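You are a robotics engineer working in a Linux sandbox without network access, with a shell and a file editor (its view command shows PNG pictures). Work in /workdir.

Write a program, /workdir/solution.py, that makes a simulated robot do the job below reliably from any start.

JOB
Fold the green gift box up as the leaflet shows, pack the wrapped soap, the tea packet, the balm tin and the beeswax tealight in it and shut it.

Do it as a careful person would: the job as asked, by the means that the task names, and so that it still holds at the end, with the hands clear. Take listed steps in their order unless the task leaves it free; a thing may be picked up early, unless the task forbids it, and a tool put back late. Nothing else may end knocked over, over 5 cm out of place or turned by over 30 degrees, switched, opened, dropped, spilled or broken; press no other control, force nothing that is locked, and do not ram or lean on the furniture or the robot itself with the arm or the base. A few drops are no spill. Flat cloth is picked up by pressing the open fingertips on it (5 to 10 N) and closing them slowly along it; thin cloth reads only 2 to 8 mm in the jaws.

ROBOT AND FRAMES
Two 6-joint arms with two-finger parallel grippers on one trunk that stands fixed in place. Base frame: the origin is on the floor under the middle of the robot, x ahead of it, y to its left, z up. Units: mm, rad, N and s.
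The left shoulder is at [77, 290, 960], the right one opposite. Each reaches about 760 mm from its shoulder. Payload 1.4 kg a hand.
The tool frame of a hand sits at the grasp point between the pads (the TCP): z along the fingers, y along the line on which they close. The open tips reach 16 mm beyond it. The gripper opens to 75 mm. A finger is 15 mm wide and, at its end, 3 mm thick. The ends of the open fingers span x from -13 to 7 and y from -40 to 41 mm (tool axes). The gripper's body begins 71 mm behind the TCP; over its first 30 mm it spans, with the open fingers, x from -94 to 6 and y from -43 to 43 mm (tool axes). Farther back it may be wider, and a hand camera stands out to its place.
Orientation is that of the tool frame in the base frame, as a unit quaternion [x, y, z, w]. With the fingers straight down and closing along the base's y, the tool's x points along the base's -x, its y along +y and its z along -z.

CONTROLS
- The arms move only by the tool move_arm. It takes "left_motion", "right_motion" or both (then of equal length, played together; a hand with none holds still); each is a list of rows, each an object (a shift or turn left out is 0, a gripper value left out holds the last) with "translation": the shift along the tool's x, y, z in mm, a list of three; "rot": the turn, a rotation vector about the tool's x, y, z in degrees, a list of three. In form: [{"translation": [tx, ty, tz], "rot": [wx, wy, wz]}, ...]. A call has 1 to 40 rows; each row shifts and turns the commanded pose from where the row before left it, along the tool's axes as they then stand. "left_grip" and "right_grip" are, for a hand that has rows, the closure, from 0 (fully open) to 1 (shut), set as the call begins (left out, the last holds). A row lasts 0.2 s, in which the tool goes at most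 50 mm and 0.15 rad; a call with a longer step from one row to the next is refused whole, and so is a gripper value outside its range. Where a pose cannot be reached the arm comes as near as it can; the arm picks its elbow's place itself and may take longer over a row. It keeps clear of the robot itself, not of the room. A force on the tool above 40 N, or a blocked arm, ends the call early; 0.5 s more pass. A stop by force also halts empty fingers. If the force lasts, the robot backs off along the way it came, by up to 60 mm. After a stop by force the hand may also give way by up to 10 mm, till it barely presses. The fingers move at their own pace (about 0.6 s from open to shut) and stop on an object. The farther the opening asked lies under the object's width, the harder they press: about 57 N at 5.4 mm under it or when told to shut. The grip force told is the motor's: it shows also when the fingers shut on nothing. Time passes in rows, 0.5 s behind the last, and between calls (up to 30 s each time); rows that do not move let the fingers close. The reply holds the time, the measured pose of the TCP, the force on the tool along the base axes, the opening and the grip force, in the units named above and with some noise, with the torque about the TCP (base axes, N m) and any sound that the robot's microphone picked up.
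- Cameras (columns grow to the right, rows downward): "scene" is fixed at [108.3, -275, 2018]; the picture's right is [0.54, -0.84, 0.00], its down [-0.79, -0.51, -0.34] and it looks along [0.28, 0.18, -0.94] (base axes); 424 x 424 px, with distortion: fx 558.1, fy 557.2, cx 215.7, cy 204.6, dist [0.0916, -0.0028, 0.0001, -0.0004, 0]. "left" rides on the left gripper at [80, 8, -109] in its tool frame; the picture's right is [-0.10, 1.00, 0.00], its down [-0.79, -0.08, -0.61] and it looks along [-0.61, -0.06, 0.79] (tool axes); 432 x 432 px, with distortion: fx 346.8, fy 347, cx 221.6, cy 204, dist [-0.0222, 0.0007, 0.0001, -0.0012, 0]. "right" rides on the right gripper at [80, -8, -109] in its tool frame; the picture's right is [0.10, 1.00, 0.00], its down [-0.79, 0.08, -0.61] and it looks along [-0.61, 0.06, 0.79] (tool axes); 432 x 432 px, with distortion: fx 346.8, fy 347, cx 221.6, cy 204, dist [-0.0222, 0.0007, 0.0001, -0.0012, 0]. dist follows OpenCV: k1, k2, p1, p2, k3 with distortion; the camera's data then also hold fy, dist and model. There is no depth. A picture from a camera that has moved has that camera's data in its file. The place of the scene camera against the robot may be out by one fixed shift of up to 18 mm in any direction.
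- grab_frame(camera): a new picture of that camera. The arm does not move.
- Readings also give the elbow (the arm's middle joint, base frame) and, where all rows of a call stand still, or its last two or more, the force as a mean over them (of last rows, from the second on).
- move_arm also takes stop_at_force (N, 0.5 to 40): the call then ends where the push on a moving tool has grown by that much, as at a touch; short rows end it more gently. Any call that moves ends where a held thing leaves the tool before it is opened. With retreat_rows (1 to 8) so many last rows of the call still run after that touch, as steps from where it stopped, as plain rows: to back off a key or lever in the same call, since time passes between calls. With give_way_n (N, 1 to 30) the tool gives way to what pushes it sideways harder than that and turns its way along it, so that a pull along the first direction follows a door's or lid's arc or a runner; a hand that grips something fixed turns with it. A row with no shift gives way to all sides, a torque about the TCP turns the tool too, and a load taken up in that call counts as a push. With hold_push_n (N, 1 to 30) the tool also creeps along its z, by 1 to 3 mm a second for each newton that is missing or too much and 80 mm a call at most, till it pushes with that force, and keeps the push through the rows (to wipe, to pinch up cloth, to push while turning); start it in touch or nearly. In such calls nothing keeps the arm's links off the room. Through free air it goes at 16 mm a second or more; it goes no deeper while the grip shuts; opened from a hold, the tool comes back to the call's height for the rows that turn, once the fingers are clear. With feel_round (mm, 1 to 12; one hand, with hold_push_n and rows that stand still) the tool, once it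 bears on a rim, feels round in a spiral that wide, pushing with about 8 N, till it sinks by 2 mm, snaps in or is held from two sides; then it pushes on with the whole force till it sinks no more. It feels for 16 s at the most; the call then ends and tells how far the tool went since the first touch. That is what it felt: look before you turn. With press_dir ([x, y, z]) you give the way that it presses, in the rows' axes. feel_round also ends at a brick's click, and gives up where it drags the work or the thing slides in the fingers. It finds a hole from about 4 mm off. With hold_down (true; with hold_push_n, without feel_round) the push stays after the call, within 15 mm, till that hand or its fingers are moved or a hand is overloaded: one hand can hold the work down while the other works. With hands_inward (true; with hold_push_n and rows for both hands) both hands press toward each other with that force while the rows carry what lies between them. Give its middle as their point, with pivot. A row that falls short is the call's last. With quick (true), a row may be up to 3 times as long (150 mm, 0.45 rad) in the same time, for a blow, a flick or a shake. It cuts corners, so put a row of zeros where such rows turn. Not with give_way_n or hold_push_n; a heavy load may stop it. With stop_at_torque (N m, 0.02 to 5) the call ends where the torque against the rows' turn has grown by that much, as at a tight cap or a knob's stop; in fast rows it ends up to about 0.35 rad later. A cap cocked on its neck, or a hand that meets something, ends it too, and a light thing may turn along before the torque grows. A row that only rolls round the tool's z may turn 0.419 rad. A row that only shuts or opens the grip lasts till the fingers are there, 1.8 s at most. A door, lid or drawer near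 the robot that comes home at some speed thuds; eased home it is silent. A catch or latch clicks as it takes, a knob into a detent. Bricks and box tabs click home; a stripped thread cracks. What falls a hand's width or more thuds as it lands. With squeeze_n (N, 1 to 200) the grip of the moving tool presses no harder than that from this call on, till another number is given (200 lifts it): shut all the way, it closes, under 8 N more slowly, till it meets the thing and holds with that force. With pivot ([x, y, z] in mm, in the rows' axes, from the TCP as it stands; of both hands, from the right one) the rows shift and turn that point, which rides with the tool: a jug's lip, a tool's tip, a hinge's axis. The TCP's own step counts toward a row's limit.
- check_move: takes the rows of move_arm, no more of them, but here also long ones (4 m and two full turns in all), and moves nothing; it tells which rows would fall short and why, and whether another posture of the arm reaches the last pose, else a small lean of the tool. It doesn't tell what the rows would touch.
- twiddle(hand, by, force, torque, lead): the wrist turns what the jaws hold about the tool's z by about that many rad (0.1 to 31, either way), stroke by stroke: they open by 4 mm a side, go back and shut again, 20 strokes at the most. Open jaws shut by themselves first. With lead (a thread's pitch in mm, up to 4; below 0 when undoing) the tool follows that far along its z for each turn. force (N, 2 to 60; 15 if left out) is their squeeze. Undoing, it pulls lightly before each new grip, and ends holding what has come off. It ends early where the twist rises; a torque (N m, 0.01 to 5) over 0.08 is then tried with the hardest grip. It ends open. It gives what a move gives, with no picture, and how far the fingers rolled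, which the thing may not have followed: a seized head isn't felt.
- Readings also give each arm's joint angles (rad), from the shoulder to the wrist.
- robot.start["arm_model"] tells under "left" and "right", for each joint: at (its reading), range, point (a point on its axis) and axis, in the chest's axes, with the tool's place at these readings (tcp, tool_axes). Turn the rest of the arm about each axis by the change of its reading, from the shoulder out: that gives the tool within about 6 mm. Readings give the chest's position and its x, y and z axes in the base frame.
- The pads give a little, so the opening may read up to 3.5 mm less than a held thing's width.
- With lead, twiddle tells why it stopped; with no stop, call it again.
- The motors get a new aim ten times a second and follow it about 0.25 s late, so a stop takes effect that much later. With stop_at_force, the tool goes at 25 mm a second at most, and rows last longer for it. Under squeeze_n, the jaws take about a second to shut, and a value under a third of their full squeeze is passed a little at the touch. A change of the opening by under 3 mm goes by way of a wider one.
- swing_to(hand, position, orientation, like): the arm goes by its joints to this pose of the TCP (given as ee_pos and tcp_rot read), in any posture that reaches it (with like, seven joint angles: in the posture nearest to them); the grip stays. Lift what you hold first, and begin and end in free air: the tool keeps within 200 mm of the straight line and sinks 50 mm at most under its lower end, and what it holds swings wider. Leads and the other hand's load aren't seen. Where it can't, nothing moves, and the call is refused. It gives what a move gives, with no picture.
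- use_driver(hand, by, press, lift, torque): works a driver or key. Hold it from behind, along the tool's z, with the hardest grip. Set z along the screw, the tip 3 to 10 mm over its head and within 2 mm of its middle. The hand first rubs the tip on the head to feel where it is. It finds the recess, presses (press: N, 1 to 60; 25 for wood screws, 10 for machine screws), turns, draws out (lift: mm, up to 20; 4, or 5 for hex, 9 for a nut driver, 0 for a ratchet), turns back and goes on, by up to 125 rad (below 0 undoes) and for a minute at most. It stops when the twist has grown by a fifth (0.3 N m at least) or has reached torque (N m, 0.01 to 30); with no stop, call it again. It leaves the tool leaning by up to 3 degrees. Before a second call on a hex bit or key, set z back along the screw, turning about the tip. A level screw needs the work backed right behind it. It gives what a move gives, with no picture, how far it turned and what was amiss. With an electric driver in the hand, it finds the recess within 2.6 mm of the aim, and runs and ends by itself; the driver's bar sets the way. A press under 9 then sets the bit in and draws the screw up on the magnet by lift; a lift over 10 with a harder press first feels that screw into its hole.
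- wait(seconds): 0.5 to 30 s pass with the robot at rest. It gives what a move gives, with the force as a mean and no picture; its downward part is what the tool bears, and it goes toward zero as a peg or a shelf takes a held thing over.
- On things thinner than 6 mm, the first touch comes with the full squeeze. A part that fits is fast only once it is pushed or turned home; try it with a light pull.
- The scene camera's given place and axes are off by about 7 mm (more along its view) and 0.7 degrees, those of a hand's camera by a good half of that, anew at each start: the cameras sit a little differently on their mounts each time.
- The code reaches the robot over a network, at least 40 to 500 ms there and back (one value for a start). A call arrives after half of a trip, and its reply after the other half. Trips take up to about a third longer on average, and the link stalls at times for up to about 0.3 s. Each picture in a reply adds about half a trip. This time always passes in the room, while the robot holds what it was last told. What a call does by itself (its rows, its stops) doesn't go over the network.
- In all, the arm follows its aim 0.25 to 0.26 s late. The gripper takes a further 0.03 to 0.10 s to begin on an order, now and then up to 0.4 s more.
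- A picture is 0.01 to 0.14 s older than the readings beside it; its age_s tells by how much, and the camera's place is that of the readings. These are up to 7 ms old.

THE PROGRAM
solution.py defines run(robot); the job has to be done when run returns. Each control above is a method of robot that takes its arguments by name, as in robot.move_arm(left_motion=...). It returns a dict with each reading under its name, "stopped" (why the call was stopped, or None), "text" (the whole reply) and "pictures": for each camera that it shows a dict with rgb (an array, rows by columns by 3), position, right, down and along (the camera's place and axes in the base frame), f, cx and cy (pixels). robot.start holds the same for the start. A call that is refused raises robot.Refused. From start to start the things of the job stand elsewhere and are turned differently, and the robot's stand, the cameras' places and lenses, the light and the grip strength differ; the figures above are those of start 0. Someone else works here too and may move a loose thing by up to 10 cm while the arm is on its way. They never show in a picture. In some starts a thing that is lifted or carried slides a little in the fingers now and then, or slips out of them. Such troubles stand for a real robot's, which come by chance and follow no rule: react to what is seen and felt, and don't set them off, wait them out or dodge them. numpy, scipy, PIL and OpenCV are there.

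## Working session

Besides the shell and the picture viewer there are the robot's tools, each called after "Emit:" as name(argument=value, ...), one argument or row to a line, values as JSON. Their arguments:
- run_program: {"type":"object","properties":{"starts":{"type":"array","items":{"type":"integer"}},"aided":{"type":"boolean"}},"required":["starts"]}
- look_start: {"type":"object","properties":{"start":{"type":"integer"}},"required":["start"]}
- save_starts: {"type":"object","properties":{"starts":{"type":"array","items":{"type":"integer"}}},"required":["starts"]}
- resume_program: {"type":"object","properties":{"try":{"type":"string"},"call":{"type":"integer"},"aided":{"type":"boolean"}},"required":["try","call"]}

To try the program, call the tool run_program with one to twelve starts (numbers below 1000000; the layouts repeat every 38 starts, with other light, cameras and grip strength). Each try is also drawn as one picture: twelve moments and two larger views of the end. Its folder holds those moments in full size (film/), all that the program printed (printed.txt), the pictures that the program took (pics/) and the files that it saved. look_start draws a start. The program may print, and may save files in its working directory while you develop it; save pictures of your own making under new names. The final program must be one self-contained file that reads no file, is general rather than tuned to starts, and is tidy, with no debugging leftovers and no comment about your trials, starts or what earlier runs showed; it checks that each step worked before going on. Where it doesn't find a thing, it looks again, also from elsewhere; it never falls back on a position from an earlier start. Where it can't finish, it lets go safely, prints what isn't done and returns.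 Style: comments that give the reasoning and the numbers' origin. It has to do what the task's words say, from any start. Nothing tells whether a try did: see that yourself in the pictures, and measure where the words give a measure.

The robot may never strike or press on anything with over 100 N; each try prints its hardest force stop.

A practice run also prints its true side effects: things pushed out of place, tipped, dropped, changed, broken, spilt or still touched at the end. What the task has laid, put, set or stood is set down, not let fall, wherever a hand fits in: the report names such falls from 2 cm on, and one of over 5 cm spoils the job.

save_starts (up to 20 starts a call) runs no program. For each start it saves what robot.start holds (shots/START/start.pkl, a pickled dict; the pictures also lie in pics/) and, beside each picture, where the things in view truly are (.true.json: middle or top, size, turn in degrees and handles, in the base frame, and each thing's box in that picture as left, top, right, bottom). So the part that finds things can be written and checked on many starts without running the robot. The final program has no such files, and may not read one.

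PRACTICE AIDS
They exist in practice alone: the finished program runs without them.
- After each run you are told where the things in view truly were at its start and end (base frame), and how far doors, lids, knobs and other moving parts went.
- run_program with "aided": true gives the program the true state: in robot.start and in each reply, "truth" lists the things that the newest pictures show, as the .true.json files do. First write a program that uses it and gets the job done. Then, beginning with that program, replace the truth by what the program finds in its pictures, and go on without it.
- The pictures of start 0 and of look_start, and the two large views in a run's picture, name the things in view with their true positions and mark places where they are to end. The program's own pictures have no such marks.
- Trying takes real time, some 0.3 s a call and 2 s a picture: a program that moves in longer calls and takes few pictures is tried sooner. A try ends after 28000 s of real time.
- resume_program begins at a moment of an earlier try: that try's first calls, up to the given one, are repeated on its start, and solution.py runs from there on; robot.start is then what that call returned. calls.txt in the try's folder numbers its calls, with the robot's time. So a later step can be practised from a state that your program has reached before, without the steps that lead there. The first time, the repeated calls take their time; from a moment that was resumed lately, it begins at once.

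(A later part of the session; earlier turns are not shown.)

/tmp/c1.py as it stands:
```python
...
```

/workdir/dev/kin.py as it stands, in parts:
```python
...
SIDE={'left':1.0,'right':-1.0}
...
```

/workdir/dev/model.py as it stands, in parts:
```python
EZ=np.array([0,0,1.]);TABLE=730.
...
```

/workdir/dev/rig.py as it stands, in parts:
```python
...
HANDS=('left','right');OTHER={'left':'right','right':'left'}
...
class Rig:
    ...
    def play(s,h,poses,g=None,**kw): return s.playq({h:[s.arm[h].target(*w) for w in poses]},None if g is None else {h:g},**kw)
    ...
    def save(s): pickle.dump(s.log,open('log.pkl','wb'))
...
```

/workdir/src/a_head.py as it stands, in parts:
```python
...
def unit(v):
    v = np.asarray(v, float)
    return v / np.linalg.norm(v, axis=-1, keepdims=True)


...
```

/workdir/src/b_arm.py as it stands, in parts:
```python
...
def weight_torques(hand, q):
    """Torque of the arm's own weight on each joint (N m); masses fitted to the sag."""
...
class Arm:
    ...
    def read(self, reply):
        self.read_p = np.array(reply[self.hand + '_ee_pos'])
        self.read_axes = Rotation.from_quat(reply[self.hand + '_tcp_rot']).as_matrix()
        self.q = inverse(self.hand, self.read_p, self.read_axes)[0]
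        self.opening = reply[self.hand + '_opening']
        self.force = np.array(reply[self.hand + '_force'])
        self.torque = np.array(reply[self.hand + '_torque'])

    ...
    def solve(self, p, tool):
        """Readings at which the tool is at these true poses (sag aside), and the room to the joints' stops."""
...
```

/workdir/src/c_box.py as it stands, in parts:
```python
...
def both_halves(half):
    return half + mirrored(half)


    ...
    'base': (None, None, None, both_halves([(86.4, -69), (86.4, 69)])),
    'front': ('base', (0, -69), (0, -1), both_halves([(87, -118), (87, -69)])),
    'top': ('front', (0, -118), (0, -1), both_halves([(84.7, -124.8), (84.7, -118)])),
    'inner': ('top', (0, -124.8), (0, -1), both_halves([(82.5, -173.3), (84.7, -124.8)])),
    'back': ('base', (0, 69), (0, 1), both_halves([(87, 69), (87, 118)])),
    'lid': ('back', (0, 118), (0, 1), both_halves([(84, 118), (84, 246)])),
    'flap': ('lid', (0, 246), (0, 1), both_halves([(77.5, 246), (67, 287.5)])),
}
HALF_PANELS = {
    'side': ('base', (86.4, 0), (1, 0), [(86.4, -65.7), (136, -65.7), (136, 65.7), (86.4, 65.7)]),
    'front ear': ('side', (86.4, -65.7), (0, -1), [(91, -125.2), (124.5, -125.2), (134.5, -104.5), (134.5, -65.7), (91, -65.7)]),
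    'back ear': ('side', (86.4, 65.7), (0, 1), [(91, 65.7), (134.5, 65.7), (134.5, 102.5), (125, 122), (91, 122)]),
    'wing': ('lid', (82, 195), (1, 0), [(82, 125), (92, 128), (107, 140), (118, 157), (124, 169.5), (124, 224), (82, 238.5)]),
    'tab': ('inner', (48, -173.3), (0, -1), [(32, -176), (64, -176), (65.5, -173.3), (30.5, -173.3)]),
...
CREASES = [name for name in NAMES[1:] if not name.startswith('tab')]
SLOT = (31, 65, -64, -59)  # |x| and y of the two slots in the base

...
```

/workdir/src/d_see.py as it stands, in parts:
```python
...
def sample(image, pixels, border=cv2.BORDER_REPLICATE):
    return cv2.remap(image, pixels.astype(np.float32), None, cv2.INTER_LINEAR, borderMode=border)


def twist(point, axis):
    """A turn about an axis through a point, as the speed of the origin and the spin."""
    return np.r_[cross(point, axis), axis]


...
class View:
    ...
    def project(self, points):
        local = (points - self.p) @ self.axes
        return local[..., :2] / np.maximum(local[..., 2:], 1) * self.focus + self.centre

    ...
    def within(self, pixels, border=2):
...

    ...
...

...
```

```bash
        return ((pixels > border) & (pixels < np.array(self.rgb.shape[1::-1]) - 1 - border)).all(-1)

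    def mask(self, balls):
        """Pixels that the camera's own hand, or these balls, may cover."""
        mask = np.zeros(self.rgb.shape[:2], np.uint8)
        solids = [list(product((-80, 8), (-55, 55), (-58, -75)))]
        for k in (1, -1):
            # A finger's corners as x, thickness and z; it is straight on the camera's side.
            for part in ([(4, 3, 16), (-6, 3, 16), (6, 7, -14), (-30, 7, -14)],
                         [(6, 7, -14), (-30, 7, -14), (8, 26, -60), (-70, 26, -60)]):
                solids.append([(x, k * (self.opening / 2 + y), z) for x, thick, z in part for y in (0, thick)])
        for solid in solids:
            pixels = self.project(self.tool_p + np.array(solid) @ self.tool.T)
            cv2.fillConvexPoly(mask, cv2.convexHull(pixels.astype(np.int32)), 1)
        mask = cv2.dilate(mask, cv2.getStructuringElement(cv2.MORPH_ELLIPSE, (31, 31)))
        for ball in balls:
            depth = (ball[:3] - self.p) @ self.axes[:, 2]
            if depth > ball[3] + 20:
                size = (ball[3] * 1.3 + 12) * self.focus[0] / depth
                cv2.circle(mask, tuple(self.project(ball[:3]).astype(int).tolist()), int(size), 1, -1)
        return mask > 0

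    def seen(self, pixels):
        """+1 where the picture is green, -1 where it is not, 0 where it cannot tell."""
        vote = np.clip((self.greenness - 0.12) / 0.08, -1, 1) * (1 - self.unknown)
        return sample(vote, pixels, cv2.BORDER_CONSTANT)

    def error_twists(self):
        """How the camera moves with each of the arm's 18 errors."""
        return np.array([twist(p, a) for p, a in zip(self.joints, self.joint_axes)]
                        + slides_and_turns(self.joints[0], np.eye(3)) + slides_and_turns(self.p, self.tool))

    def edges(self, box, reach):
        """Look for the box's green edges within reach (px) of where the model has them.

        Gives, for each edge point that should show: its panel, how far off it
        was found (nan if not at all), and the change of that with a twist.
        """
        points, ways, panel = box.rims()
        pixels = self.project(points)
        keep = self.within(pixels) & ((points - self.p) @ self.axes[:, 2] > 60)
        points, ways, panel, pixels = points[keep], ways[keep], panel[keep], pixels[keep]
        normal = unit((self.project(points + ways) - pixels)[:, ::-1] * [1, -1] + 1e-9)
        # An edge shows where the model is green on one side only, by this panel's doing.
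        sides = np.vstack([pixels + 0.3 * normal, pixels - 0.3 * normal])
        _, index, green = (a.reshape(2, -1) for a in box.cast(self.p, self.rays(sides)))
        keep = (green[0] != green[1]) & (index == panel).any(0)
        normal = np.where(green[0, :, None], -normal, normal)
        points, panel, pixels, normal = points[keep], panel[keep], pixels[keep], normal[keep]
        if not len(points):
            return panel, np.zeros(0), np.zeros((0, 6))
        steps = np.arange(-reach - 1.5, reach + 1.6, 0.5)
        line = pixels[:, None] + normal[:, None] * steps[:, None]
        greenness, excess = sample(self.greenness, line), sample(self.excess, line)
        clear = (sample(self.unknown, line) < 0.1) & self.within(line)
        steps = steps[3:-3]
        fall = (greenness[:, :-6] - greenness[:, 6:]) * (greenness[:, :-6] > 0.1) * (greenness[:, 6:] < 0.13)
        fall *= clear[:, :-6] & clear[:, 6:]
        best = (fall * np.exp(-0.5 * (steps / reach) ** 2)).argmax(1)
        found = fall[np.arange(len(best)), best] > 0.1
        # The ratio's edge leans toward the darker side; the plain difference's does not.
        slope = (excess[:, 2:-4] - excess[:, 4:-2]) * (np.abs(steps - steps[best, None]) < 2.1)
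        slope = np.maximum(slope - 0.5 * slope.max(1, keepdims=True), 0) + 1e-9
        miss = np.where(found, (slope * steps).sum(1) / slope.sum(1), np.nan)
        local = (points - self.p) @ self.axes
        gain = normal * self.focus / local[:, 2:]
        gain = np.c_[gain, -(gain * local[:, :2]).sum(1) / local[:, 2]] @ self.axes.T
        keep = found | clear[:, len(steps) // 2 + 6]
        return panel[keep], miss[keep], np.c_[gain, np.cross(points, gain)][keep]


# Spread of an arm's errors from start to start (see Arm.errors), and of one picture's slack.
ERROR_SPREAD = np.array([0.01, 0.015, 0.015, 0.06, 0.04, 0.06, 12, 12, 8] + [0.012] * 3 + [4] * 3 + [0.007] * 3)
SLACK_SPREAD = np.array([0.5] * 3 + [0.002] * 3)
CARRIES = np.array([[name in family(crease) for crease in CREASES] for name in NAMES])


def box_state(box):
    return np.r_[box.p[:2], box.yaw, [box.angles[name] for name in CREASES]]


def box_from(state):
    return Box(state[:2], state[2], dict(zip(CREASES, state[3:])))


def fit_boxes(groups, reaches, calibrate=False):
    """Fit boxes to the edges in their views, by reweighted least squares.

    Each group is a box, the spread of its state (as in box_state), and the views
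    that show it. With calibrate, the arms' errors are fitted along. Gives each
    box with the spread left and the share of its edges that lie where they should.
    """
    arms = {view.arm.hand: view.arm for _, _, views in groups for view in views}
    size = len(CREASES) + 3
    first = np.concatenate([box_state(box) for box, _, _ in groups] + [np.zeros(18)] * 2)
    spread = np.concatenate([spread for _, spread, _ in groups] + [ERROR_SPREAD] * 2)
    state = first.copy()
    columns = {hand: size * len(groups) + 18 * k + np.arange(18) for k, hand in enumerate(HANDS)}
    if calibrate:
        for hand, arm in arms.items():
            state[columns[hand]] = arm.errors
    for reach in reaches:
        normal, pull = np.diag(spread ** -2.0), (first - state) / spread ** 2
        slacks, shares = [], []
        for g, (_, _, views) in enumerate(groups):
            own = size * g + np.arange(size)
            box = box_from(state[own])
            twists = np.array([np.r_[EX, ZERO], np.r_[EY, ZERO], twist(box.p, EZ * DEG)]
                              + [twist(point, axis * DEG) for point, _, axis in map(box.crease, CREASES)])
            misses = []
            for view in views:
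                view.place()
                panel, miss, gain = view.edges(box, reach)
                misses.append(miss)
                found = np.isfinite(miss)
                panel, miss, gain = panel[found], miss[found], gain[found]
                by_error = -gain @ view.error_twists().T
                slopes = np.c_[gain @ twists.T * np.c_[np.ones((len(miss), 3)), CARRIES[panel]], by_error * calibrate]
                # Neighbouring points share their errors, so each counts as a quarter.
                scale = max(0.7, reach / 4)
                weight = (1 / (1 + (miss / scale) ** 2) / scale ** 2 / 4)[:, None]
                # The picture's slack is solved for and taken out of the joint problem.
                by_slack = by_error[:, 12:]
                loose = np.linalg.inv(by_slack.T @ (by_slack * weight) + np.diag(SLACK_SPREAD ** -2.0))
                coupling = slopes.T @ (by_slack * weight)
                slack_pull = (by_slack * weight).T @ miss - view.slack / SLACK_SPREAD ** 2
                used = np.r_[own, columns[view.arm.hand]]
                normal[np.ix_(used, used)] += slopes.T @ (slopes * weight) - coupling @ loose @ coupling.T
                pull[used] += (slopes * weight).T @ miss - coupling @ loose @ slack_pull
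                slacks.append((view, used, loose, coupling, slack_pull))
            misses = np.concatenate(misses)
            shares.append((np.abs(misses) < 1.5).sum() / (len(misses) + 10))
        covariance = np.linalg.inv(normal)
        step = covariance @ pull
        state += step
        if calibrate:
            for hand, arm in arms.items():
                arm.errors = state[columns[hand]]
        for view, used, loose, coupling, slack_pull in slacks:
            view.slack = view.slack + loose @ (slack_pull - coupling.T @ step[used])
            view.place()
    left = np.sqrt(np.diag(covariance))
    fit_boxes.left = left  #DBG
    return [(box_from(state[size * g:size * (g + 1)]), left[size * g:size * (g + 1)], share)
            for g, share in enumerate(shares)]


def table_grid(low, high, cell, height=0.0):
    x, y = np.meshgrid(np.arange(low[0], high[0], cell), np.arange(low[1], high[1], cell), indexing='ij')
    return np.stack([x, y, np.full(x.shape, TABLE + height)], -1)


def search_box(views, box, radius, yaws, play):
    """The place within radius of the box, and the heading among yaws, that covers the green best.

    Pictures and the box's shadow from each camera are laid on the table and slid
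    over each other. Each picture may be out by play (mm).
    """
    cell, half = 5.0, 330.0
    grid = table_grid(box.p - radius - half, box.p + radius + half + 1, cell, CARD)
    pictures = [view.seen(view.project(grid)) for view in views]
    spread = np.ones((2 * int(play / cell) + 1,) * 2, np.uint8)
    best = (-np.inf, box)
    for yaw in yaws:
        turned, total = Box(box.p, yaw, box.angles), 0
        for view, picture in zip(views, pictures):
            shadow = np.zeros((int(2 * half / cell) + 1,) * 2, np.float32)
            for name, plate in PLATES.items():
                rays = turned.on(name, plate.corners + EZ * CARD) - view.p
                feet = view.p + rays * (TABLE + CARD - view.p[2]) / np.minimum(rays[:, 2:], -20)
                cv2.fillConvexPoly(shadow, np.round((feet - box.p + half)[:, 1::-1] / cell * 8).astype(np.int32), 1, shift=3)
            score = cv2.matchTemplate(picture, shadow, cv2.TM_CCORR)
            total = total + cv2.dilate(score, spread) + 0.2 * score
        at = np.unravel_index(total.argmax(), total.shape)
        if total[at] > best[0]:
            best = total[at], Box(box.p[:2] - radius + np.array(at) * cell, yaw, box.angles)
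    return best[1], best[0] * cell ** 2

E
cat > mk2.sh <<'E'
#!/bin/bash
# usage: mk2.sh [final]   builds solution.py from src
cd /workdir; cat src/[a-y]_*.py > /tmp/all.py
if [ "$1" = final ]; then grep -v '#DBG' /tmp/all.py > solution.py; else cat /tmp/all.py src/z_*.py > solution.py; fi
python3 -m py_compile solution.py
E
chmod +x mk2.sh
cat > /tmp/lib.py <<'E'
import os;os.environ['OMP_NUM_THREADS']='1'
import sys,glob,json,pickle,time
from PIL import Image
for f in sorted(glob.glob('/workdir/src/[a-y]_*.py')): exec(compile(open(f).read(),f,'exec'))
np.set_printoptions(precision=2,suppress=True,linewidth=200)
def grid(ims,cols,out='/tmp/m.png'):
    h=max(i.shape[0] for i in ims);w=max(i.shape[1] for i in ims)
    W=np.zeros((h*((len(ims)+cols-1)//cols),w*cols,3),np.uint8)
    for k,i in enumerate(ims): W[(k//cols)*h:(k//cols)*h+i.shape[0],(k%cols)*w:(k%cols)*w+i.shape[1]]=i
    Image.fromarray(W).save(out)
def oldviews(run,start=None):
    L=pickle.load(open(f'/workdir/runs/{run}/log.pkl','rb'))
    st=dict(L[0]['r'],pictures=L[0]['pics']) if start is None else pickle.load(open(f'/workdir/shots/{start}/start.pkl','rb'))
    A={h:Arm(h,st) for h in HANDS};V=[]
    for l in L[1:]:
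        if 'left_ee_pos' in l['r']:
            for h in HANDS: A[h].read(l['r']);A[h].command=l['qc'][h]
        h=l['tag'][5:]
        if h in HANDS: v=View(A[h],l['pics'][h],A[OTHER[h]].balls_now());v.n=l['n'];v.truth={t['name']:t for t in l['r'].get('truth',[])};V.append(v)
    return A,V
def overlay(v,box,k=1):
    im=v.rgb.copy();im[v.unknown>0]=im[v.unknown>0]*.6+[0,0,90];im=cv2.resize(im.astype(np.uint8),None,fx=k,fy=k,interpolation=cv2.INTER_CUBIC)
    for n,p in PLATES.items():
        P=box.on(n,p.corners+EZ*CARD)
        if ((P-v.p)@v.axes[:,2]).min()>20: cv2.polylines(im,[(((v.project(P)+.5)*k-.5)*8).astype(np.int32)],True,(255,0,255),1,cv2.LINE_AA,3)
    return im[::-1,::-1]
E
cat > /tmp/c1.py <<'E'
exec(open('/tmp/lib.py').read())
S=np.r_[30,30,5,[1.]*14];OUT={}
for st in map(int,sys.argv[1:]):
    A,V=oldviews(f'054_start{st}');T={k:t for v in V for k,t in v.truth.items()};b=T['green gift box']
    t=time.time();B,sc=search_box(V[:6],Box([450,-150],0),350,range(0,360,10),30);t1=time.time()
    print(st,'true',b['centre'][:2],b['yaw'],'coarse',B.p[:2],B.yaw,int(sc),'%.1fs'%(t1-t))
    (B,left,share),=fit_boxes([(B,S,V)],(40,40,30,30,20,15,10,6,4,3,3),True)
    print('   fit',B.p[:2],round(B.yaw,1),'share %.2f'%share,'%.1fs'%(time.time()-t1),box_state(B)[3:].round(1))
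    for h in HANDS: print('   ',h,A[h].errors[:6]/DEG,A[h].errors[6:9],A[h].errors[9:12]/DEG,A[h].errors[12:15],A[h].errors[15:]/DEG)
    print('    slack',np.std([v.slack for v in V],0)/SLACK_SPREAD);OUT[st]=(A,V,B,T)
print('sd',fit_boxes.left[-18:]/np.array([DEG]*6+[1]*3+[DEG]*3+[1]*3+[DEG]*3))
pickle.dump(OUT,open('/tmp/c1.pkl','wb'))
grid([overlay(v,B) for v in V[3:15]],4)
E
python3 /tmp/c1.py 24 35 33 3 25 29 30 28
```

```text
24 true [518.0, -349.0] 21.0 coarse [ 500. -345.] 20 259239 1.5s
   fit [ 522.36 -356.07] 19.9 share 0.79 3.7s [-0.7  0.4  0.6  0.1 -0.3  0.4  0.   0.1  0.5  0.8 -0.4 -0.2 -0.3  0.2]
    left [ 0.16  0.14  0.14 -1.51  0.16  4.26] [1.94 0.68 6.78] [ 0.74 -0.75 -0.24] [-1.51  1.97  1.23] [-0.43 -0.47 -0.1 ]
    right [ 0.24  0.02 -0.2  -1.89  3.74 -1.85] [-5.51  1.09 -1.12] [ 0.43 -0.64  0.34] [-2.57 -1.05  3.09] [-0.06  0.22  0.  ]
    slack [0.18 0.39 0.34 0.47 0.44 0.37]
35 true [448.0, -353.0] 21.0 coarse [ 455. -330.] 20 256769 1.6s
   fit [ 440.65 -356.86] 20.3 share 0.83 3.7s [-0.7  0.5  0.6  0.5 -0.4 -0.   0.5  0.4  0.8  0.7 -0.3 -0.4 -0.2 -0. ]
    left [ 0.2  -0.01 -0.03 -1.21  0.07 -0.98] [-7.8   0.8   3.92] [ 0.72 -0.94 -0.28] [-1.19 -1.41  1.16] [ 0.02 -0.32  0.04]
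    right [ 0.08  0.02  0.03  3.99  2.59 -0.02] [10.1   3.49 -1.31] [ 0.41 -0.41  0.11] [ 3.97 -1.03 -4.34] [-0.22  0.22  0.02]
    slack [0.33 0.31 0.41 0.46 0.42 0.38]
33 true [468.0, -283.0] -151.0 coarse [ 460. -285.] 210 224370 1.4s
   fit [ 475.91 -283.93] 208.6 share 0.86 3.6s [-0.7  0.2  0.3 -0.   0.6 -0.9  0.8  0.7 -0.6 -1.1  0.1  0.2 -0.2 -0.1]
    left [ 0.09 -0.38 -0.46 -0.68  0.6  -2.83] [-0.06 -1.02  2.53] [ 0.6  -0.13 -0.12] [-1.59 -1.21 -0.66] [-0.02 -0.41  0.06]
    right [ 0.1  -0.21 -0.2  -1.5   1.36  2.92] [-2.49  0.85 -1.73] [ 0.14 -0.64  0.15] [ 2.18  3.31 -1.44] [-0.31 -0.29 -0.03]
    slack [0.34 0.26 0.31 0.32 0.55 0.34]
3 true [334.0, -242.0] 2.0 coarse [ 320. -245.] 0 247703 1.5s
   fit [ 339.6 -241. ] 2.2 share 0.84 3.6s [-0.6  0.   0.1  0.4  0.3 -0.   0.6  0.8  0.5  0.4 -0.3 -0.2 -0.9 -0.1]
    left [-0.06  0.52  0.12  0.35  1.38  0.03] [ 3.01 -3.83  4.56] [ 0.21 -0.54  0.09] [ 0.3  -0.53 -4.54] [-0.03 -0.12  0.01]
    right [-0.02  0.3   0.13 -2.76  0.29 -3.1 ] [-6.15  3.19  0.95] [ 0.09 -1.04 -0.02] [ 5.35  2.99 -6.79] [ 0.17 -0.43 -0.12]
    slack [0.25 0.22 0.3  0.33 0.37 0.41]
25 true [547.0, -211.0] 28.0 coarse [ 560. -215.] 30 299059 1.5s
   fit [ 539.53 -208.05] 28.8 share 0.77 3.5s [-0.6  0.2  0.3  0.2  0.3 -0.2  0.4  0.5  0.3  0.7 -0.1  0.  -0.1 -0.3]
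    left [ 0.    0.27 -0.33  3.04  1.33 -1.48] [ 1.9  -0.99  2.73] [ 0.38 -0.32 -0.  ] [0.22 3.28 1.85] [-0.07 -0.03 -0.05]
    right [ 0.03 -0.27  0.32  1.9  -0.9  -3.5 ] [ 1.38 -0.12 -4.8 ] [ 0.1  -0.95  0.04] [-1.97  2.56  0.9 ] [ 0.12  0.11 -0.1 ]
    slack [0.32 0.4  0.41 0.62 0.33 0.43]
29 true [335.0, -174.0] 36.0 coarse [ 310. -170.] 40 241891 1.3s
   fit [ 338.35 -172.93] 36.2 share 0.76 3.4s [-0.9  0.2  0.3  0.3  0.4  0.1  0.   0.9  0.5  0.7 -0.  -0.4 -0.3 -0.7]
    left [ 0.11 -0.24  0.01  0.46  1.74  0.17] [ 5.55 -0.38  1.66] [ 0.3  -0.15 -0.15] [-1.57 -0.17 -4.47] [-0.1  -0.74 -0.  ]
    right [ 0.32 -0.2   0.54 -4.3   1.82  0.5 ] [-10.08   0.85   3.55] [-0.14 -0.24  0.45] [ 4.94 -0.1  -1.3 ] [ 0.2  -0.25  0.  ]
    slack [0.24 0.32 0.32 0.5  0.4  0.33]
30 true [461.0, -73.0] -14.0 coarse [455. -85.] 340 323026 1.3s
   fit [458.28 -72.47] 345.9 share 0.89 3.7s [-0.5  0.   0.1  0.   0.5 -0.6  0.8  0.8  0.4  0.3 -0.1  0.4 -0.4 -0. ]
    left [ 0.08 -0.05 -0.    2.58  1.84  0.59] [ 5.56 -2.63 -0.83] [ 0.17 -0.52 -0.11] [-0.39  1.31 -3.25] [-0.14 -0.01 -0.04]
    right [ 0.11  0.42 -0.46 -0.3   0.52 -1.52] [-6.09  0.63 -5.28] [-0.06 -1.24  0.15] [-3.05  4.79  3.91] [-0.   -0.14 -0.12]
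    slack [0.14 0.31 0.42 0.39 0.37 0.35]
28 true [436.0, -265.0] -25.0 coarse [ 435. -270.] 340 282669 1.4s
   fit [ 434.07 -262.56] 335.7 share 0.84 3.6s [-0.5  0.1  0.2 -0.   0.4 -0.3  0.5  0.2  0.4  0.  -0.2  0.8  0.2 -0. ]
    left [ 0.25  0.03 -0.18  1.49  3.38  1.77] [-2.93 -1.   -0.04] [ 0.2  -0.8  -0.36] [ 0.28 -3.79 -8.63] [-0.36  0.08  0.06]
    right [ 0.22 -0.09  0.06  1.44  1.09  1.63] [ 3.08 -0.19 -1.08] [-0.11 -0.67  0.31] [-0.85 -2.87 -2.51] [-0.27 -0.3   0.09]
    slack [0.34 0.46 0.33 0.68 0.57 0.47]
sd [0.5  0.45 0.39 0.31 0.12 0.43 8.68 8.23 2.3  0.22 0.33 0.56 0.79 1.14 1.54 0.15 0.11 0.39]
```

View /tmp/m.png

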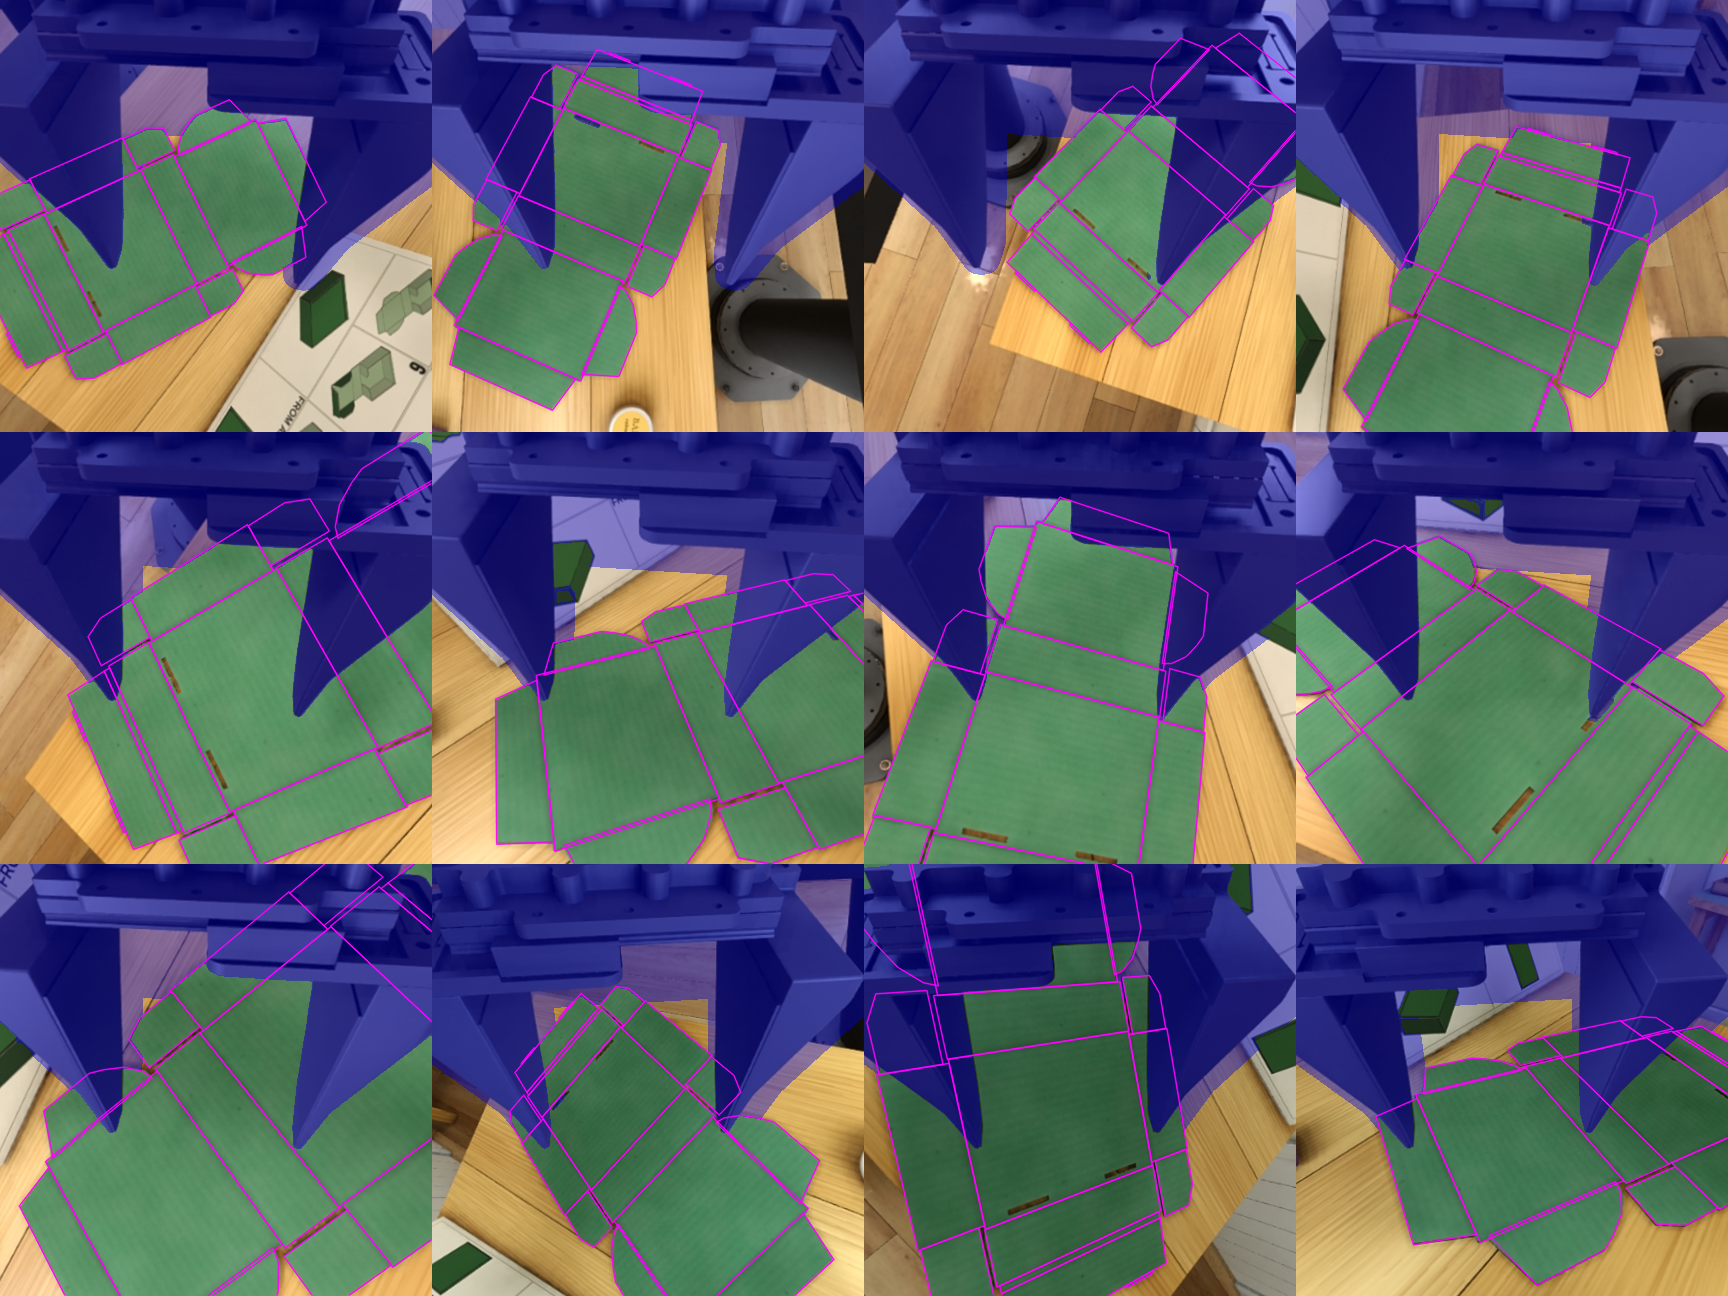

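```bash
cd /workdir; cat > /tmp/c2.py <<'E'
exec(open('/tmp/lib.py').read())
OUT=pickle.load(open('/tmp/c1.pkl','rb'))
res=.4;xs=np.arange(-150,150,res);ys=np.arange(-190,300,res)
G=np.stack(np.broadcast_arrays(xs[:,None],ys[None],CARD),-1);acc=0;W=0
for st,(A,V,B,T) in OUT.items():
    for v in V[6:]:
        P=G@B.axes.T+B.p;uv=v.project(P);d=P-v.p;L=np.linalg.norm(d,axis=-1)
        w=(1-sample(v.unknown,uv))*v.within(uv)*(300/L)**4*(-d[...,2]/L)**6
        acc=acc+cv2.remap(v.rgb,uv.astype(np.float32),None,cv2.INTER_CUBIC)*w[...,None];W=W+w
acc=acc+acc[::-1] if 0 else acc
M=acc/(W[...,None]+1e-9);np.save('/tmp/mean.npy',M)
im=np.clip(M*1.2,0,255).astype(np.uint8).copy()
for n,p in PLATES.items(): cv2.polylines(im,[(np.c_[(p.corners[:,1]+190)/res,(p.corners[:,0]+150)/res]*8).astype(np.int32)],True,(255,0,255),1,cv2.LINE_AA,3)
im[:375]=np.clip(M*1.2,0,255)[:375]
Image.fromarray(im).resize((1837,1125),Image.LANCZOS).save('/tmp/m.png')
e=(M[...,1]-M[...,0]).astype(np.float32)
for n,p in PLATES.items():
    out=[]
    for a,b,nr in zip(p.corners,np.roll(p.corners,-1,0),p.normals[2:]):
        o=[]
        for f in(.2,.5,.8):
            t=np.arange(-4,4,.1);P=(a+(b-a)*(f+np.linspace(-.08,.08,9))[:,None,None])+nr*t[:,None]
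            s=sample(e,np.stack([(P[...,1]+190)/res,(P[...,0]+150)/res],-1)).mean(0);d=s[:-6]-s[6:];w=np.maximum(d-d.max()*.6,0)
            o.append((w*t[3:-3]).sum()/(w.sum()+1e-9) if d.max()>4 else np.nan)
        if np.isfinite(o).any(): out.append('%s-%s %s'%(a[:2],b[:2],np.round(o,1)))
    if n[-1]!='-' or 1: print(n,'|'.join(out).replace('  ',' ').replace('  ',' '))
E
python3 /tmp/c2.py
```

```text
base 
front [ 87. -118.]-[ 87. -69.] [1.5 1.4 1.3]|[ 87. -69.]-[-87. -69.] [3.3 nan 3.2]|[-87. -69.]-[ -87. -118.] [1.3 1.4 1.3]
top [ 84.7 -124.8]-[ 84.7 -118. ] [-0.3 -0.2 -0.1]|[ -84.7 -118. ]-[ -84.7 -124.8] [ 0.5 -0.3 -0.4]
inner [ 82.5 -173.3]-[ 84.7 -124.8] [-0.8 -0.6 -0.4]|[ -84.7 -124.8]-[ -82.5 -173.3] [-0.5 -0.7 -1.1]|[ -82.5 -173.3]-[ 82.5 -173.3] [ 2.6 -0. 2.8]
back [87. 69.]-[ 87. 118.] [0.2 0.2 0.3]|[-87. 118.]-[-87. 69.] [0.3 0.3 0.2]
lid 
flap [ 77.5 246. ]-[ 67. 287.5] [ 0.5 0.1 -0.4]|[ 67. 287.5]-[-67. 287.5] [0.2 0.1 0. ]|[-67. 287.5]-[-77.5 246. ] [-0.6 -0.1 0.4]
side+ [136. -65.7]-[136. 65.7] [0.3 0.3 0.3]
side- [-136. 65.7]-[-136. -65.7] [0.3 0.2 0.2]
front ear+ [ 91. -125.2]-[ 124.5 -125.2] [1. 0.9 1. ]|[ 124.5 -125.2]-[ 134.5 -104.5] [0.5 0.6 0.5]|[ 134.5 -104.5]-[134.5 -65.7] [ 0. -0. -0.1]|[ 91. -65.7]-[ 91. -125.2] [ 0.1 0. -0.1]
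front ear- [-134.5 -65.7]-[-134.5 -104.5] [-0.4 -0.2 -0.2]|[-134.5 -104.5]-[-124.5 -125.2] [0.7 0.7 0.6]|[-124.5 -125.2]-[ -91. -125.2] [1.4 1.3 1.3]|[ -91. -125.2]-[-91. -65.7] [0.2 0.2 0.4]
back ear+ [134.5 65.7]-[134.5 102.5] [-0.1 0. 0.1]|[134.5 102.5]-[125. 122.] [-0.3 -0.3 -0.4]|[125. 122.]-[ 91. 122.] [0. 0.1 0.3]|[ 91. 122.]-[91. 65.7] [0.3 0.4 0.4]
back ear- [-91. 122.]-[-125. 122.] [0.1 0. 0. ]|[-125. 122.]-[-134.5 102.5] [-0.4 -0.3 -0.2]|[-134.5 102.5]-[-134.5 65.7] [0.1 0.1 0. ]|[-91. 65.7]-[-91. 122.] [0.5 0.5 0.5]
wing+ [ 82. 125.]-[ 92. 128.] [1.1 1.1 1.2]|[ 92. 128.]-[107. 140.] [1.2 1.3 0.5]|[107. 140.]-[118. 157.] [0.1 0.1 0. ]|[118. 157.]-[124. 169.5] [-0.3 -0.2 -0. ]|[124. 169.5]-[124. 224.] [0. 0.1 0.3]|[124. 224.]-[ 82. 238.5] [0.3 0.9 1.6]
wing- [-82. 238.5]-[-124. 224.] [1.6 0.9 0.2]|[-124. 224.]-[-124. 169.5] [-0.1 -0.1 -0. ]|[-124. 169.5]-[-118. 157.] [-0.1 -0.2 -0.3]|[-118. 157.]-[-107. 140.] [-0. 0. 0.]|[-107. 140.]-[-92. 128.] [0.5 1.3 1.3]|[-92. 128.]-[-82. 125.] [1.3 1.2 1.1]
tab+ [ 32. -176.]-[ 64. -176.] [0.1 0.1 0.1]|[ 64. -176.]-[ 65.5 -173.3] [-0.3 -0.1 0. ]|[ 30.5 -173.3]-[ 32. -176.] [ 0. -0.2 -0.3]
tab- [ -65.5 -173.3]-[ -64. -176.] [ 0.3 0.1 -0.1]|[ -64. -176.]-[ -32. -176.] [ 0.1 0. -0.1]|[ -32. -176.]-[ -30.5 -173.3] [-0.8 -0.2 0.3]
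```

View /tmp/m.png

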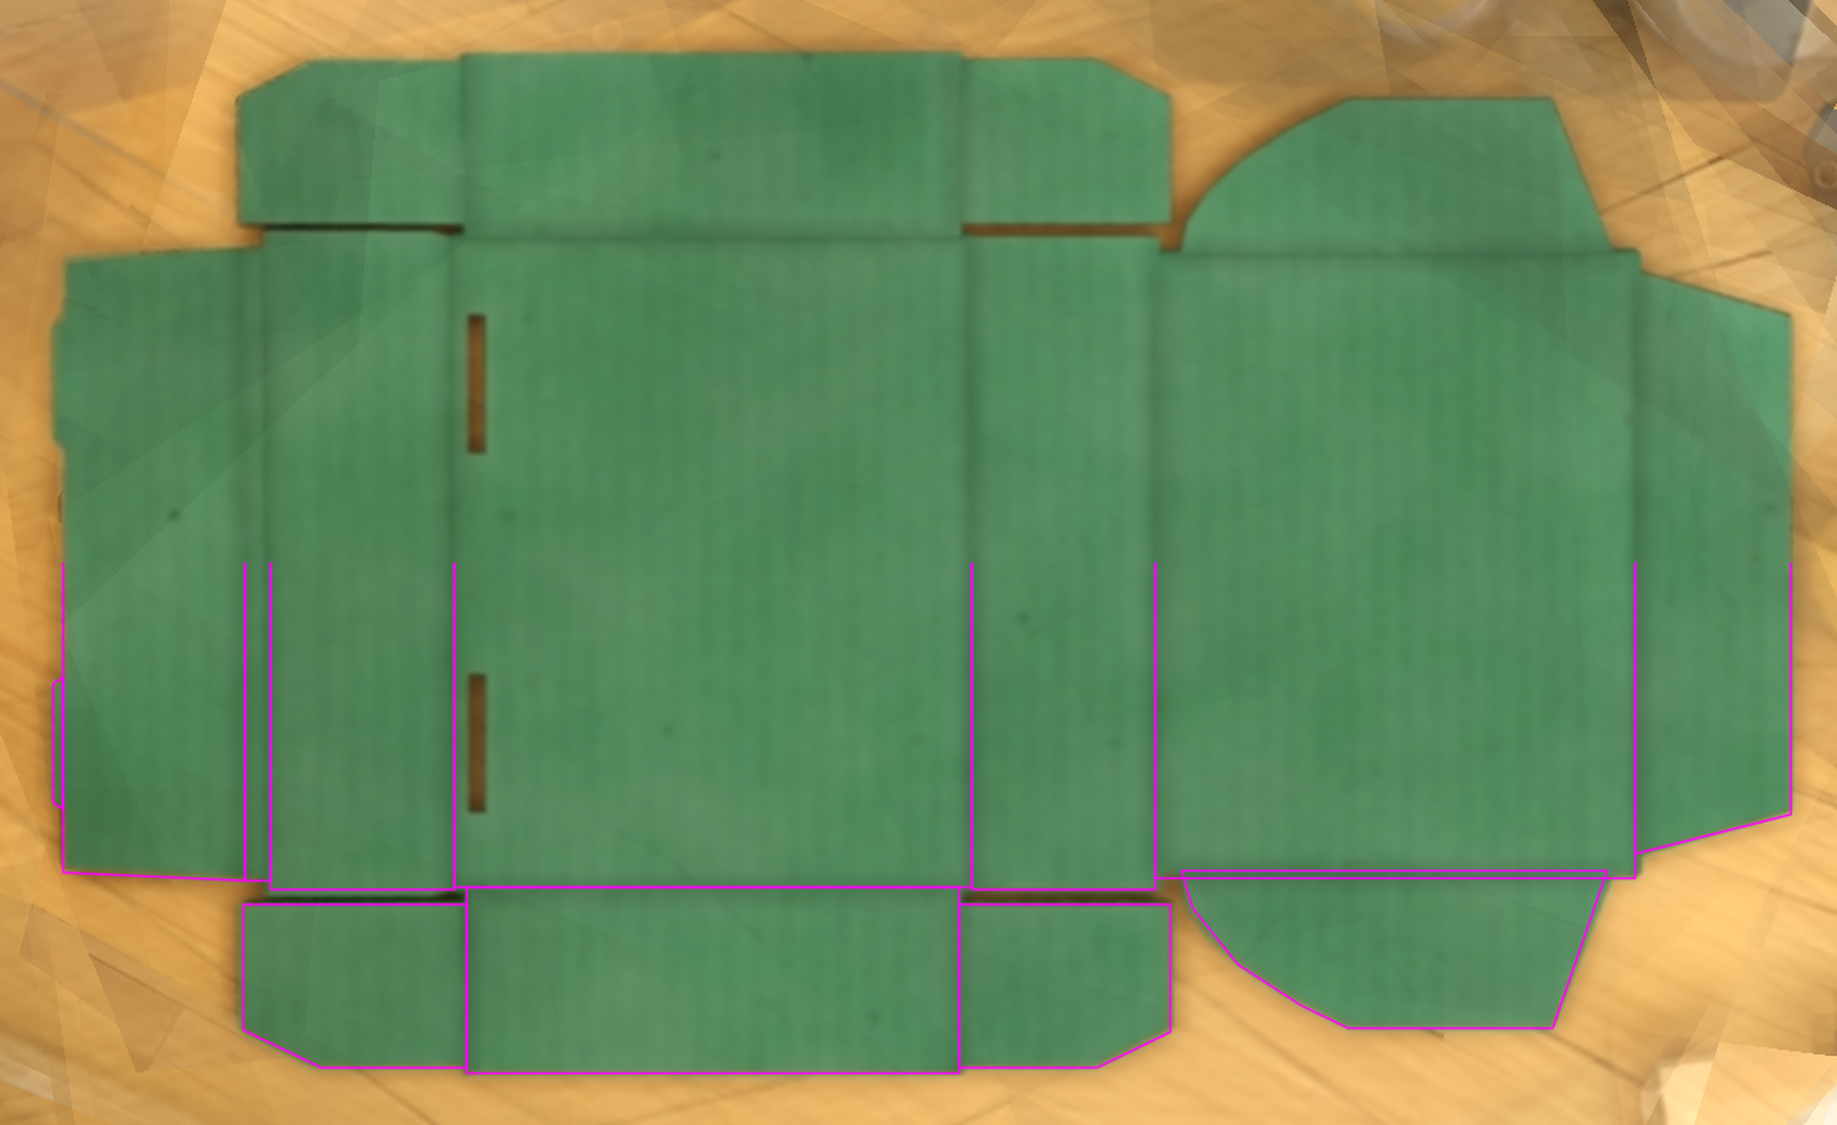

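```bash
cd /workdir; python3 - <<'E'
import re
s=open('src/c_box.py').read()
s=s.replace("both_halves([(87, -118), (87, -69)])","both_halves([(88.4, -119), (88.4, -69)])").replace("'top': ('front', (0, -118), (0, -1), both_halves([(84.7, -124.8), (84.7, -118)]))","'top': ('front', (0, -119), (0, -1), both_halves([(84.4, -124.8), (84.4, -119)]))")
s=s.replace("[(82.5, -173.3), (84.7, -124.8)]","[(81.4, -173.3), (84.4, -124.8)]").replace("[(87, 69), (87, 118)]","[(87.2, 69), (87.2, 118)]").replace("[(84, 118), (84, 246)]","[(83.5, 118), (83.5, 246)]").replace("[(77.5, 246), (67, 287.5)]","[(78.3, 246), (66.3, 287.6)]")
s=s.replace("(86.4, -65.7), (136, -65.7), (136, 65.7), (86.4, 65.7)","(86.4, -66.3), (136.3, -66.3), (136.3, 66.3), (86.4, 66.3)")
s=s.replace("(86.4, -65.7), (0, -1), [(91, -125.2), (124.5, -125.2), (134.5, -104.5), (134.5, -65.7), (91, -65.7)]","(86.4, -66.3), (0, -1),\n                  [(90.8, -126.3), (124.6, -126.3), (134.4, -106), (134.4, -66.3), (90.8, -66.3)]")
s=s.replace("(86.4, 65.7), (0, 1), [(91, 65.7), (134.5, 65.7), (134.5, 102.5), (125, 122), (91, 122)]","(86.4, 66.3), (0, 1),\n                 [(90.6, 66.3), (134.5, 66.3), (134.5, 101.8), (124.6, 122), (90.6, 122)]")
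s=s.replace("(1, 0), [(82, 125), (92, 128), (107, 140), (118, 157), (124, 169.5), (124, 224), (82, 238.5)]","(1, 0),\n             [(82, 123.9), (92, 126.6), (102, 133.7), (110, 144), (118, 157.3), (124, 169.8), (124, 223.8), (82, 240.7)]")
s=s.replace("SLOT = (31, 65, -64, -59)","SLOT = (29.5, 66.5, -65, -60.4)")
open('src/c_box.py','w').write(s)
E
python3 /tmp/c1.py 24 35 33 3 25 29 30 28 | grep -A0 "fit"
cat > /tmp/c3.py <<'E'
exec(open('/tmp/lib.py').read())
OUT=pickle.load(open('/tmp/c1.pkl','rb'))
def tr(v): return np.r_[v,ZERO]
def extra(v):
    T=v.error_twists();J=v.joints;s=SIDE[v.arm.hand];g=weight_torques(v.arm.hand,v.q);q=v.q-[.6,.4,1.8,.7,1.57,0]
    return {'sag':(T[:6]*g[:,None]*DEG,.3),'play':(T[:6]*v.play[:,None]*DEG,.2),'gain':(T[:6]*q[:,None]*DEG,1),'gs':(T[:6]*np.tanh(g/.05)[:,None]*DEG,.3),
     'len':(np.array([tr(unit(J[k+1]-J[k])) for k in(1,2,3)]),3),'mean':(T*ERROR_SPREAD[:,None],1),'smean':(T*ERROR_SPREAD[:,None]*s,1)}
rows=[]
for i,(st,(A,V,B,T)) in enumerate(OUT.items()):
    for v in V:
        panel,miss,gain=v.edges(B,3);ok=np.abs(miss)<2
        if ok.sum()<30: continue
        miss,gain=miss[ok],gain[ok];E=v.error_twists();w=1/(1+(miss/.7)**2)/.49/4
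        # 6-dof pose measurement in the camera's slack coordinates
        Js=-gain@E[12:].T;H=Js.T@(Js*w[:,None])+np.diag(1e-3/SLACK_SPREAD**2*.01);z=np.linalg.solve(H,Js.T@(w*miss))+v.slack
        M=np.linalg.inv(E[12:].T);rows.append((i,HANDS.index(v.arm.hand),v,z,np.linalg.inv(H),M,B))
def run(use,slack=SLACK_SPREAD,per=()):
    ex=extra(rows[0][2]);sl={};sig=[]
    for g in use: sl[g]=slice(len(sig),len(sig)+len(ex[g][0]));sig+=[ex[g][1]]*len(ex[g][0])
    n0=len(sig);ps=np.concatenate([ERROR_SPREAD]+[[ex[g][1]*f]*len(ex[g][0]) for g,f in per]);na=len(ps);nb=3+2*na;sig=np.r_[sig,np.tile(np.r_[30,30,.1,ps,ps],len(OUT))];N=np.diag(sig**-2.);b=np.zeros(len(sig));c=0;ld=0;JJ=[]
    for i,h,v,z,C,M,B in rows:
        J=np.zeros((6,len(sig)));ex=extra(v);E=v.error_twists()
        for g in use: J[:,sl[g]]=M@ex[g][0].T
        o=n0+i*nb;J[:,o:o+3]=-M@np.array([tr(EX),tr(EY),twist(B.p,EZ)]).T;J[:,o+3+na*h:o+3+na*(h+1)]=M@np.vstack([E]+[ex[g][0] for g,f in per]).T
        y=z+M@E.T@v.arm.errors;W=np.linalg.inv(C+np.diag(slack**2));N+=J.T@W@J;b+=J.T@W@y;c+=y@W@y;ld-=np.linalg.slogdet(W)[1];JJ.append((J,y))
    x=np.linalg.solve(N,b);sd=np.sqrt(np.diag(np.linalg.inv(N)))
    print(use,per,slack[[0,3]],'chi2 %.0f of %d  -2logL %.0f'%(c-b@x,6*len(rows),c-b@x+ld+np.linalg.slogdet(N)[1]+2*np.log(sig).sum()))
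    for g in use: print('    ',g,x[sl[g]],'+-',sd[sl[g]].round(2) if len(sd[sl[g]])<7 else '')
run([]);run([],SLACK_SPREAD*.5);run([],SLACK_SPREAD*.25)
for u in(['sag'],['play'],['gain'],['gs'],['len'],['mean'],['smean'],['sag','play','gs']): run(u,SLACK_SPREAD*.5)
for p in ('sag',.3),('play',.3),('gain',.3),('len',.3): run([],SLACK_SPREAD*.5,[p])
E
python3 /tmp/c3.py
```

```text
   fit [ 522.25 -355.2 ] 20.0 share 0.80 3.7s [-0.5  0.1  0.2 -0.3  0.4  0.2 -0.5 -0.5 -0.   0.1  0.2 -0.  -0.   0.3]
--
   fit [ 440.91 -356.73] 20.3 share 0.84 3.7s [-0.1  0.2  0.3 -0.1  0.2  0.3  0.   0.1  0.5  0.6  0.3  0.2  0.2  0.4]
--
   fit [ 475.45 -283.98] 208.5 share 0.86 3.5s [-0.2  0.3  0.3  0.2 -0.1  0.1  0.3  0.2 -0.2 -0.4  0.4  0.5  0.1  0.2]
--
   fit [ 340.   -241.56] 2.2 share 0.85 3.3s [ 0.   0.1  0.1 -0.2  0.6  0.6  0.   0.3  0.5  0.4  0.5  0.3 -0.2  0. ]
--
   fit [ 539.81 -207.83] 28.8 share 0.77 3.5s [-0.3  0.   0.1 -0.4  0.8  0.1 -0.  -0.3 -0.  -0.   0.4  0.5  0.3 -0. ]
--
   fit [ 338.88 -172.52] 36.2 share 0.77 3.7s [-0.2 -0.1  0.  -0.1  0.7  0.3 -0.3  0.2  0.2  0.3  0.4  0.4 -0.1 -0.4]
--
   fit [458.18 -72.61] 345.9 share 0.90 3.6s [ 0.   0.2  0.2 -0.1  0.4  0.   0.4  0.3  0.4  0.3  0.4  0.2 -0.   0.1]
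--
   fit [ 434.62 -262.17] 335.7 share 0.86 3.5s [-0.   0.2  0.2 -0.1  0.3  0.3  0.3 -0.1  0.3 -0.   0.5  0.3  0.4  0.1]
[] () [0.5 0. ] chi2 323 of 780  -2logL -2578
[] () [0.25 0.  ] chi2 607 of 780  -2logL -2579
[] () [0.12 0.  ] chi2 1133 of 780  -2logL -2223
['sag'] () [0.25 0.  ] chi2 571 of 780  -2logL -2596
     sag [ 0.   -0.01 -0.11  0.1   0.28 -0.1 ] +- [0.3  0.01 0.03 0.05 0.09 0.29]
['play'] () [0.25 0.  ] chi2 420 of 780  -2logL -2729
     play [-0.04  0.02 -0.05  0.01  0.05  0.02] +- [0.01 0.01 0.01 0.01 0.02 0.01]
['gain'] () [0.25 0.  ] chi2 512 of 780  -2logL -2633
     gain [ 0.06  0.23  0.37  0.24 -0.05 -0.  ] +- [0.04 0.05 0.04 0.06 0.06 0.01]
['gs'] () [0.25 0.  ] chi2 531 of 780  -2logL -2638
     gs [ 0.    0.05 -0.02  0.07  0.14 -0.08] +- [0.3  0.19 0.19 0.01 0.02 0.06]
['len'] () [0.25 0.  ] chi2 526 of 780  -2logL -2647
     len [1.77 1.41 0.76] +- [0.27 0.32 0.43]
['mean'] () [0.25 0.  ] chi2 578 of 780  -2logL -2567
     mean [ 0.44  0.02 -0.14  0.04  0.54 -0.06 -0.04 -0.03  0.    0.46 -0.89  0.22  0.06  0.1  -0.41 -0.18 -0.41 -0.25] +- 
['smean'] () [0.25 0.  ] chi2 600 of 780  -2logL -2542
     smean [-0.02 -0.1  -0.18  0.16 -0.    0.11  0.1  -0.07  0.23  0.29  0.23 -0.36 -0.21 -0.14 -0.03 -0.15 -0.18  0.13] +- 
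['sag', 'play', 'gs'] () [0.25 0.  ] chi2 378 of 780  -2logL -2737
     sag [ 0.    0.02 -0.08  0.07 -0.01 -0.  ] +- [0.3  0.01 0.03 0.07 0.12 0.3 ]
     play [-0.05  0.02 -0.05  0.01  0.05  0.02] +- [0.01 0.01 0.01 0.01 0.02 0.01]
     gs [ 0.   -0.04  0.19  0.07  0.05 -0.04] +- [0.3  0.21 0.21 0.02 0.02 0.07]
[] [('sag', 0.3)] [0.25 0.  ] chi2 557 of 780  -2logL -2568
[] [('play', 0.3)] [0.25 0.  ] chi2 351 of 780  -2logL -2716
[] [('gain', 0.3)] [0.25 0.  ] chi2 447 of 780  -2logL -2564
[] [('len', 0.3)] [0.25 0.  ] chi2 552 of 780  -2logL -2616
```

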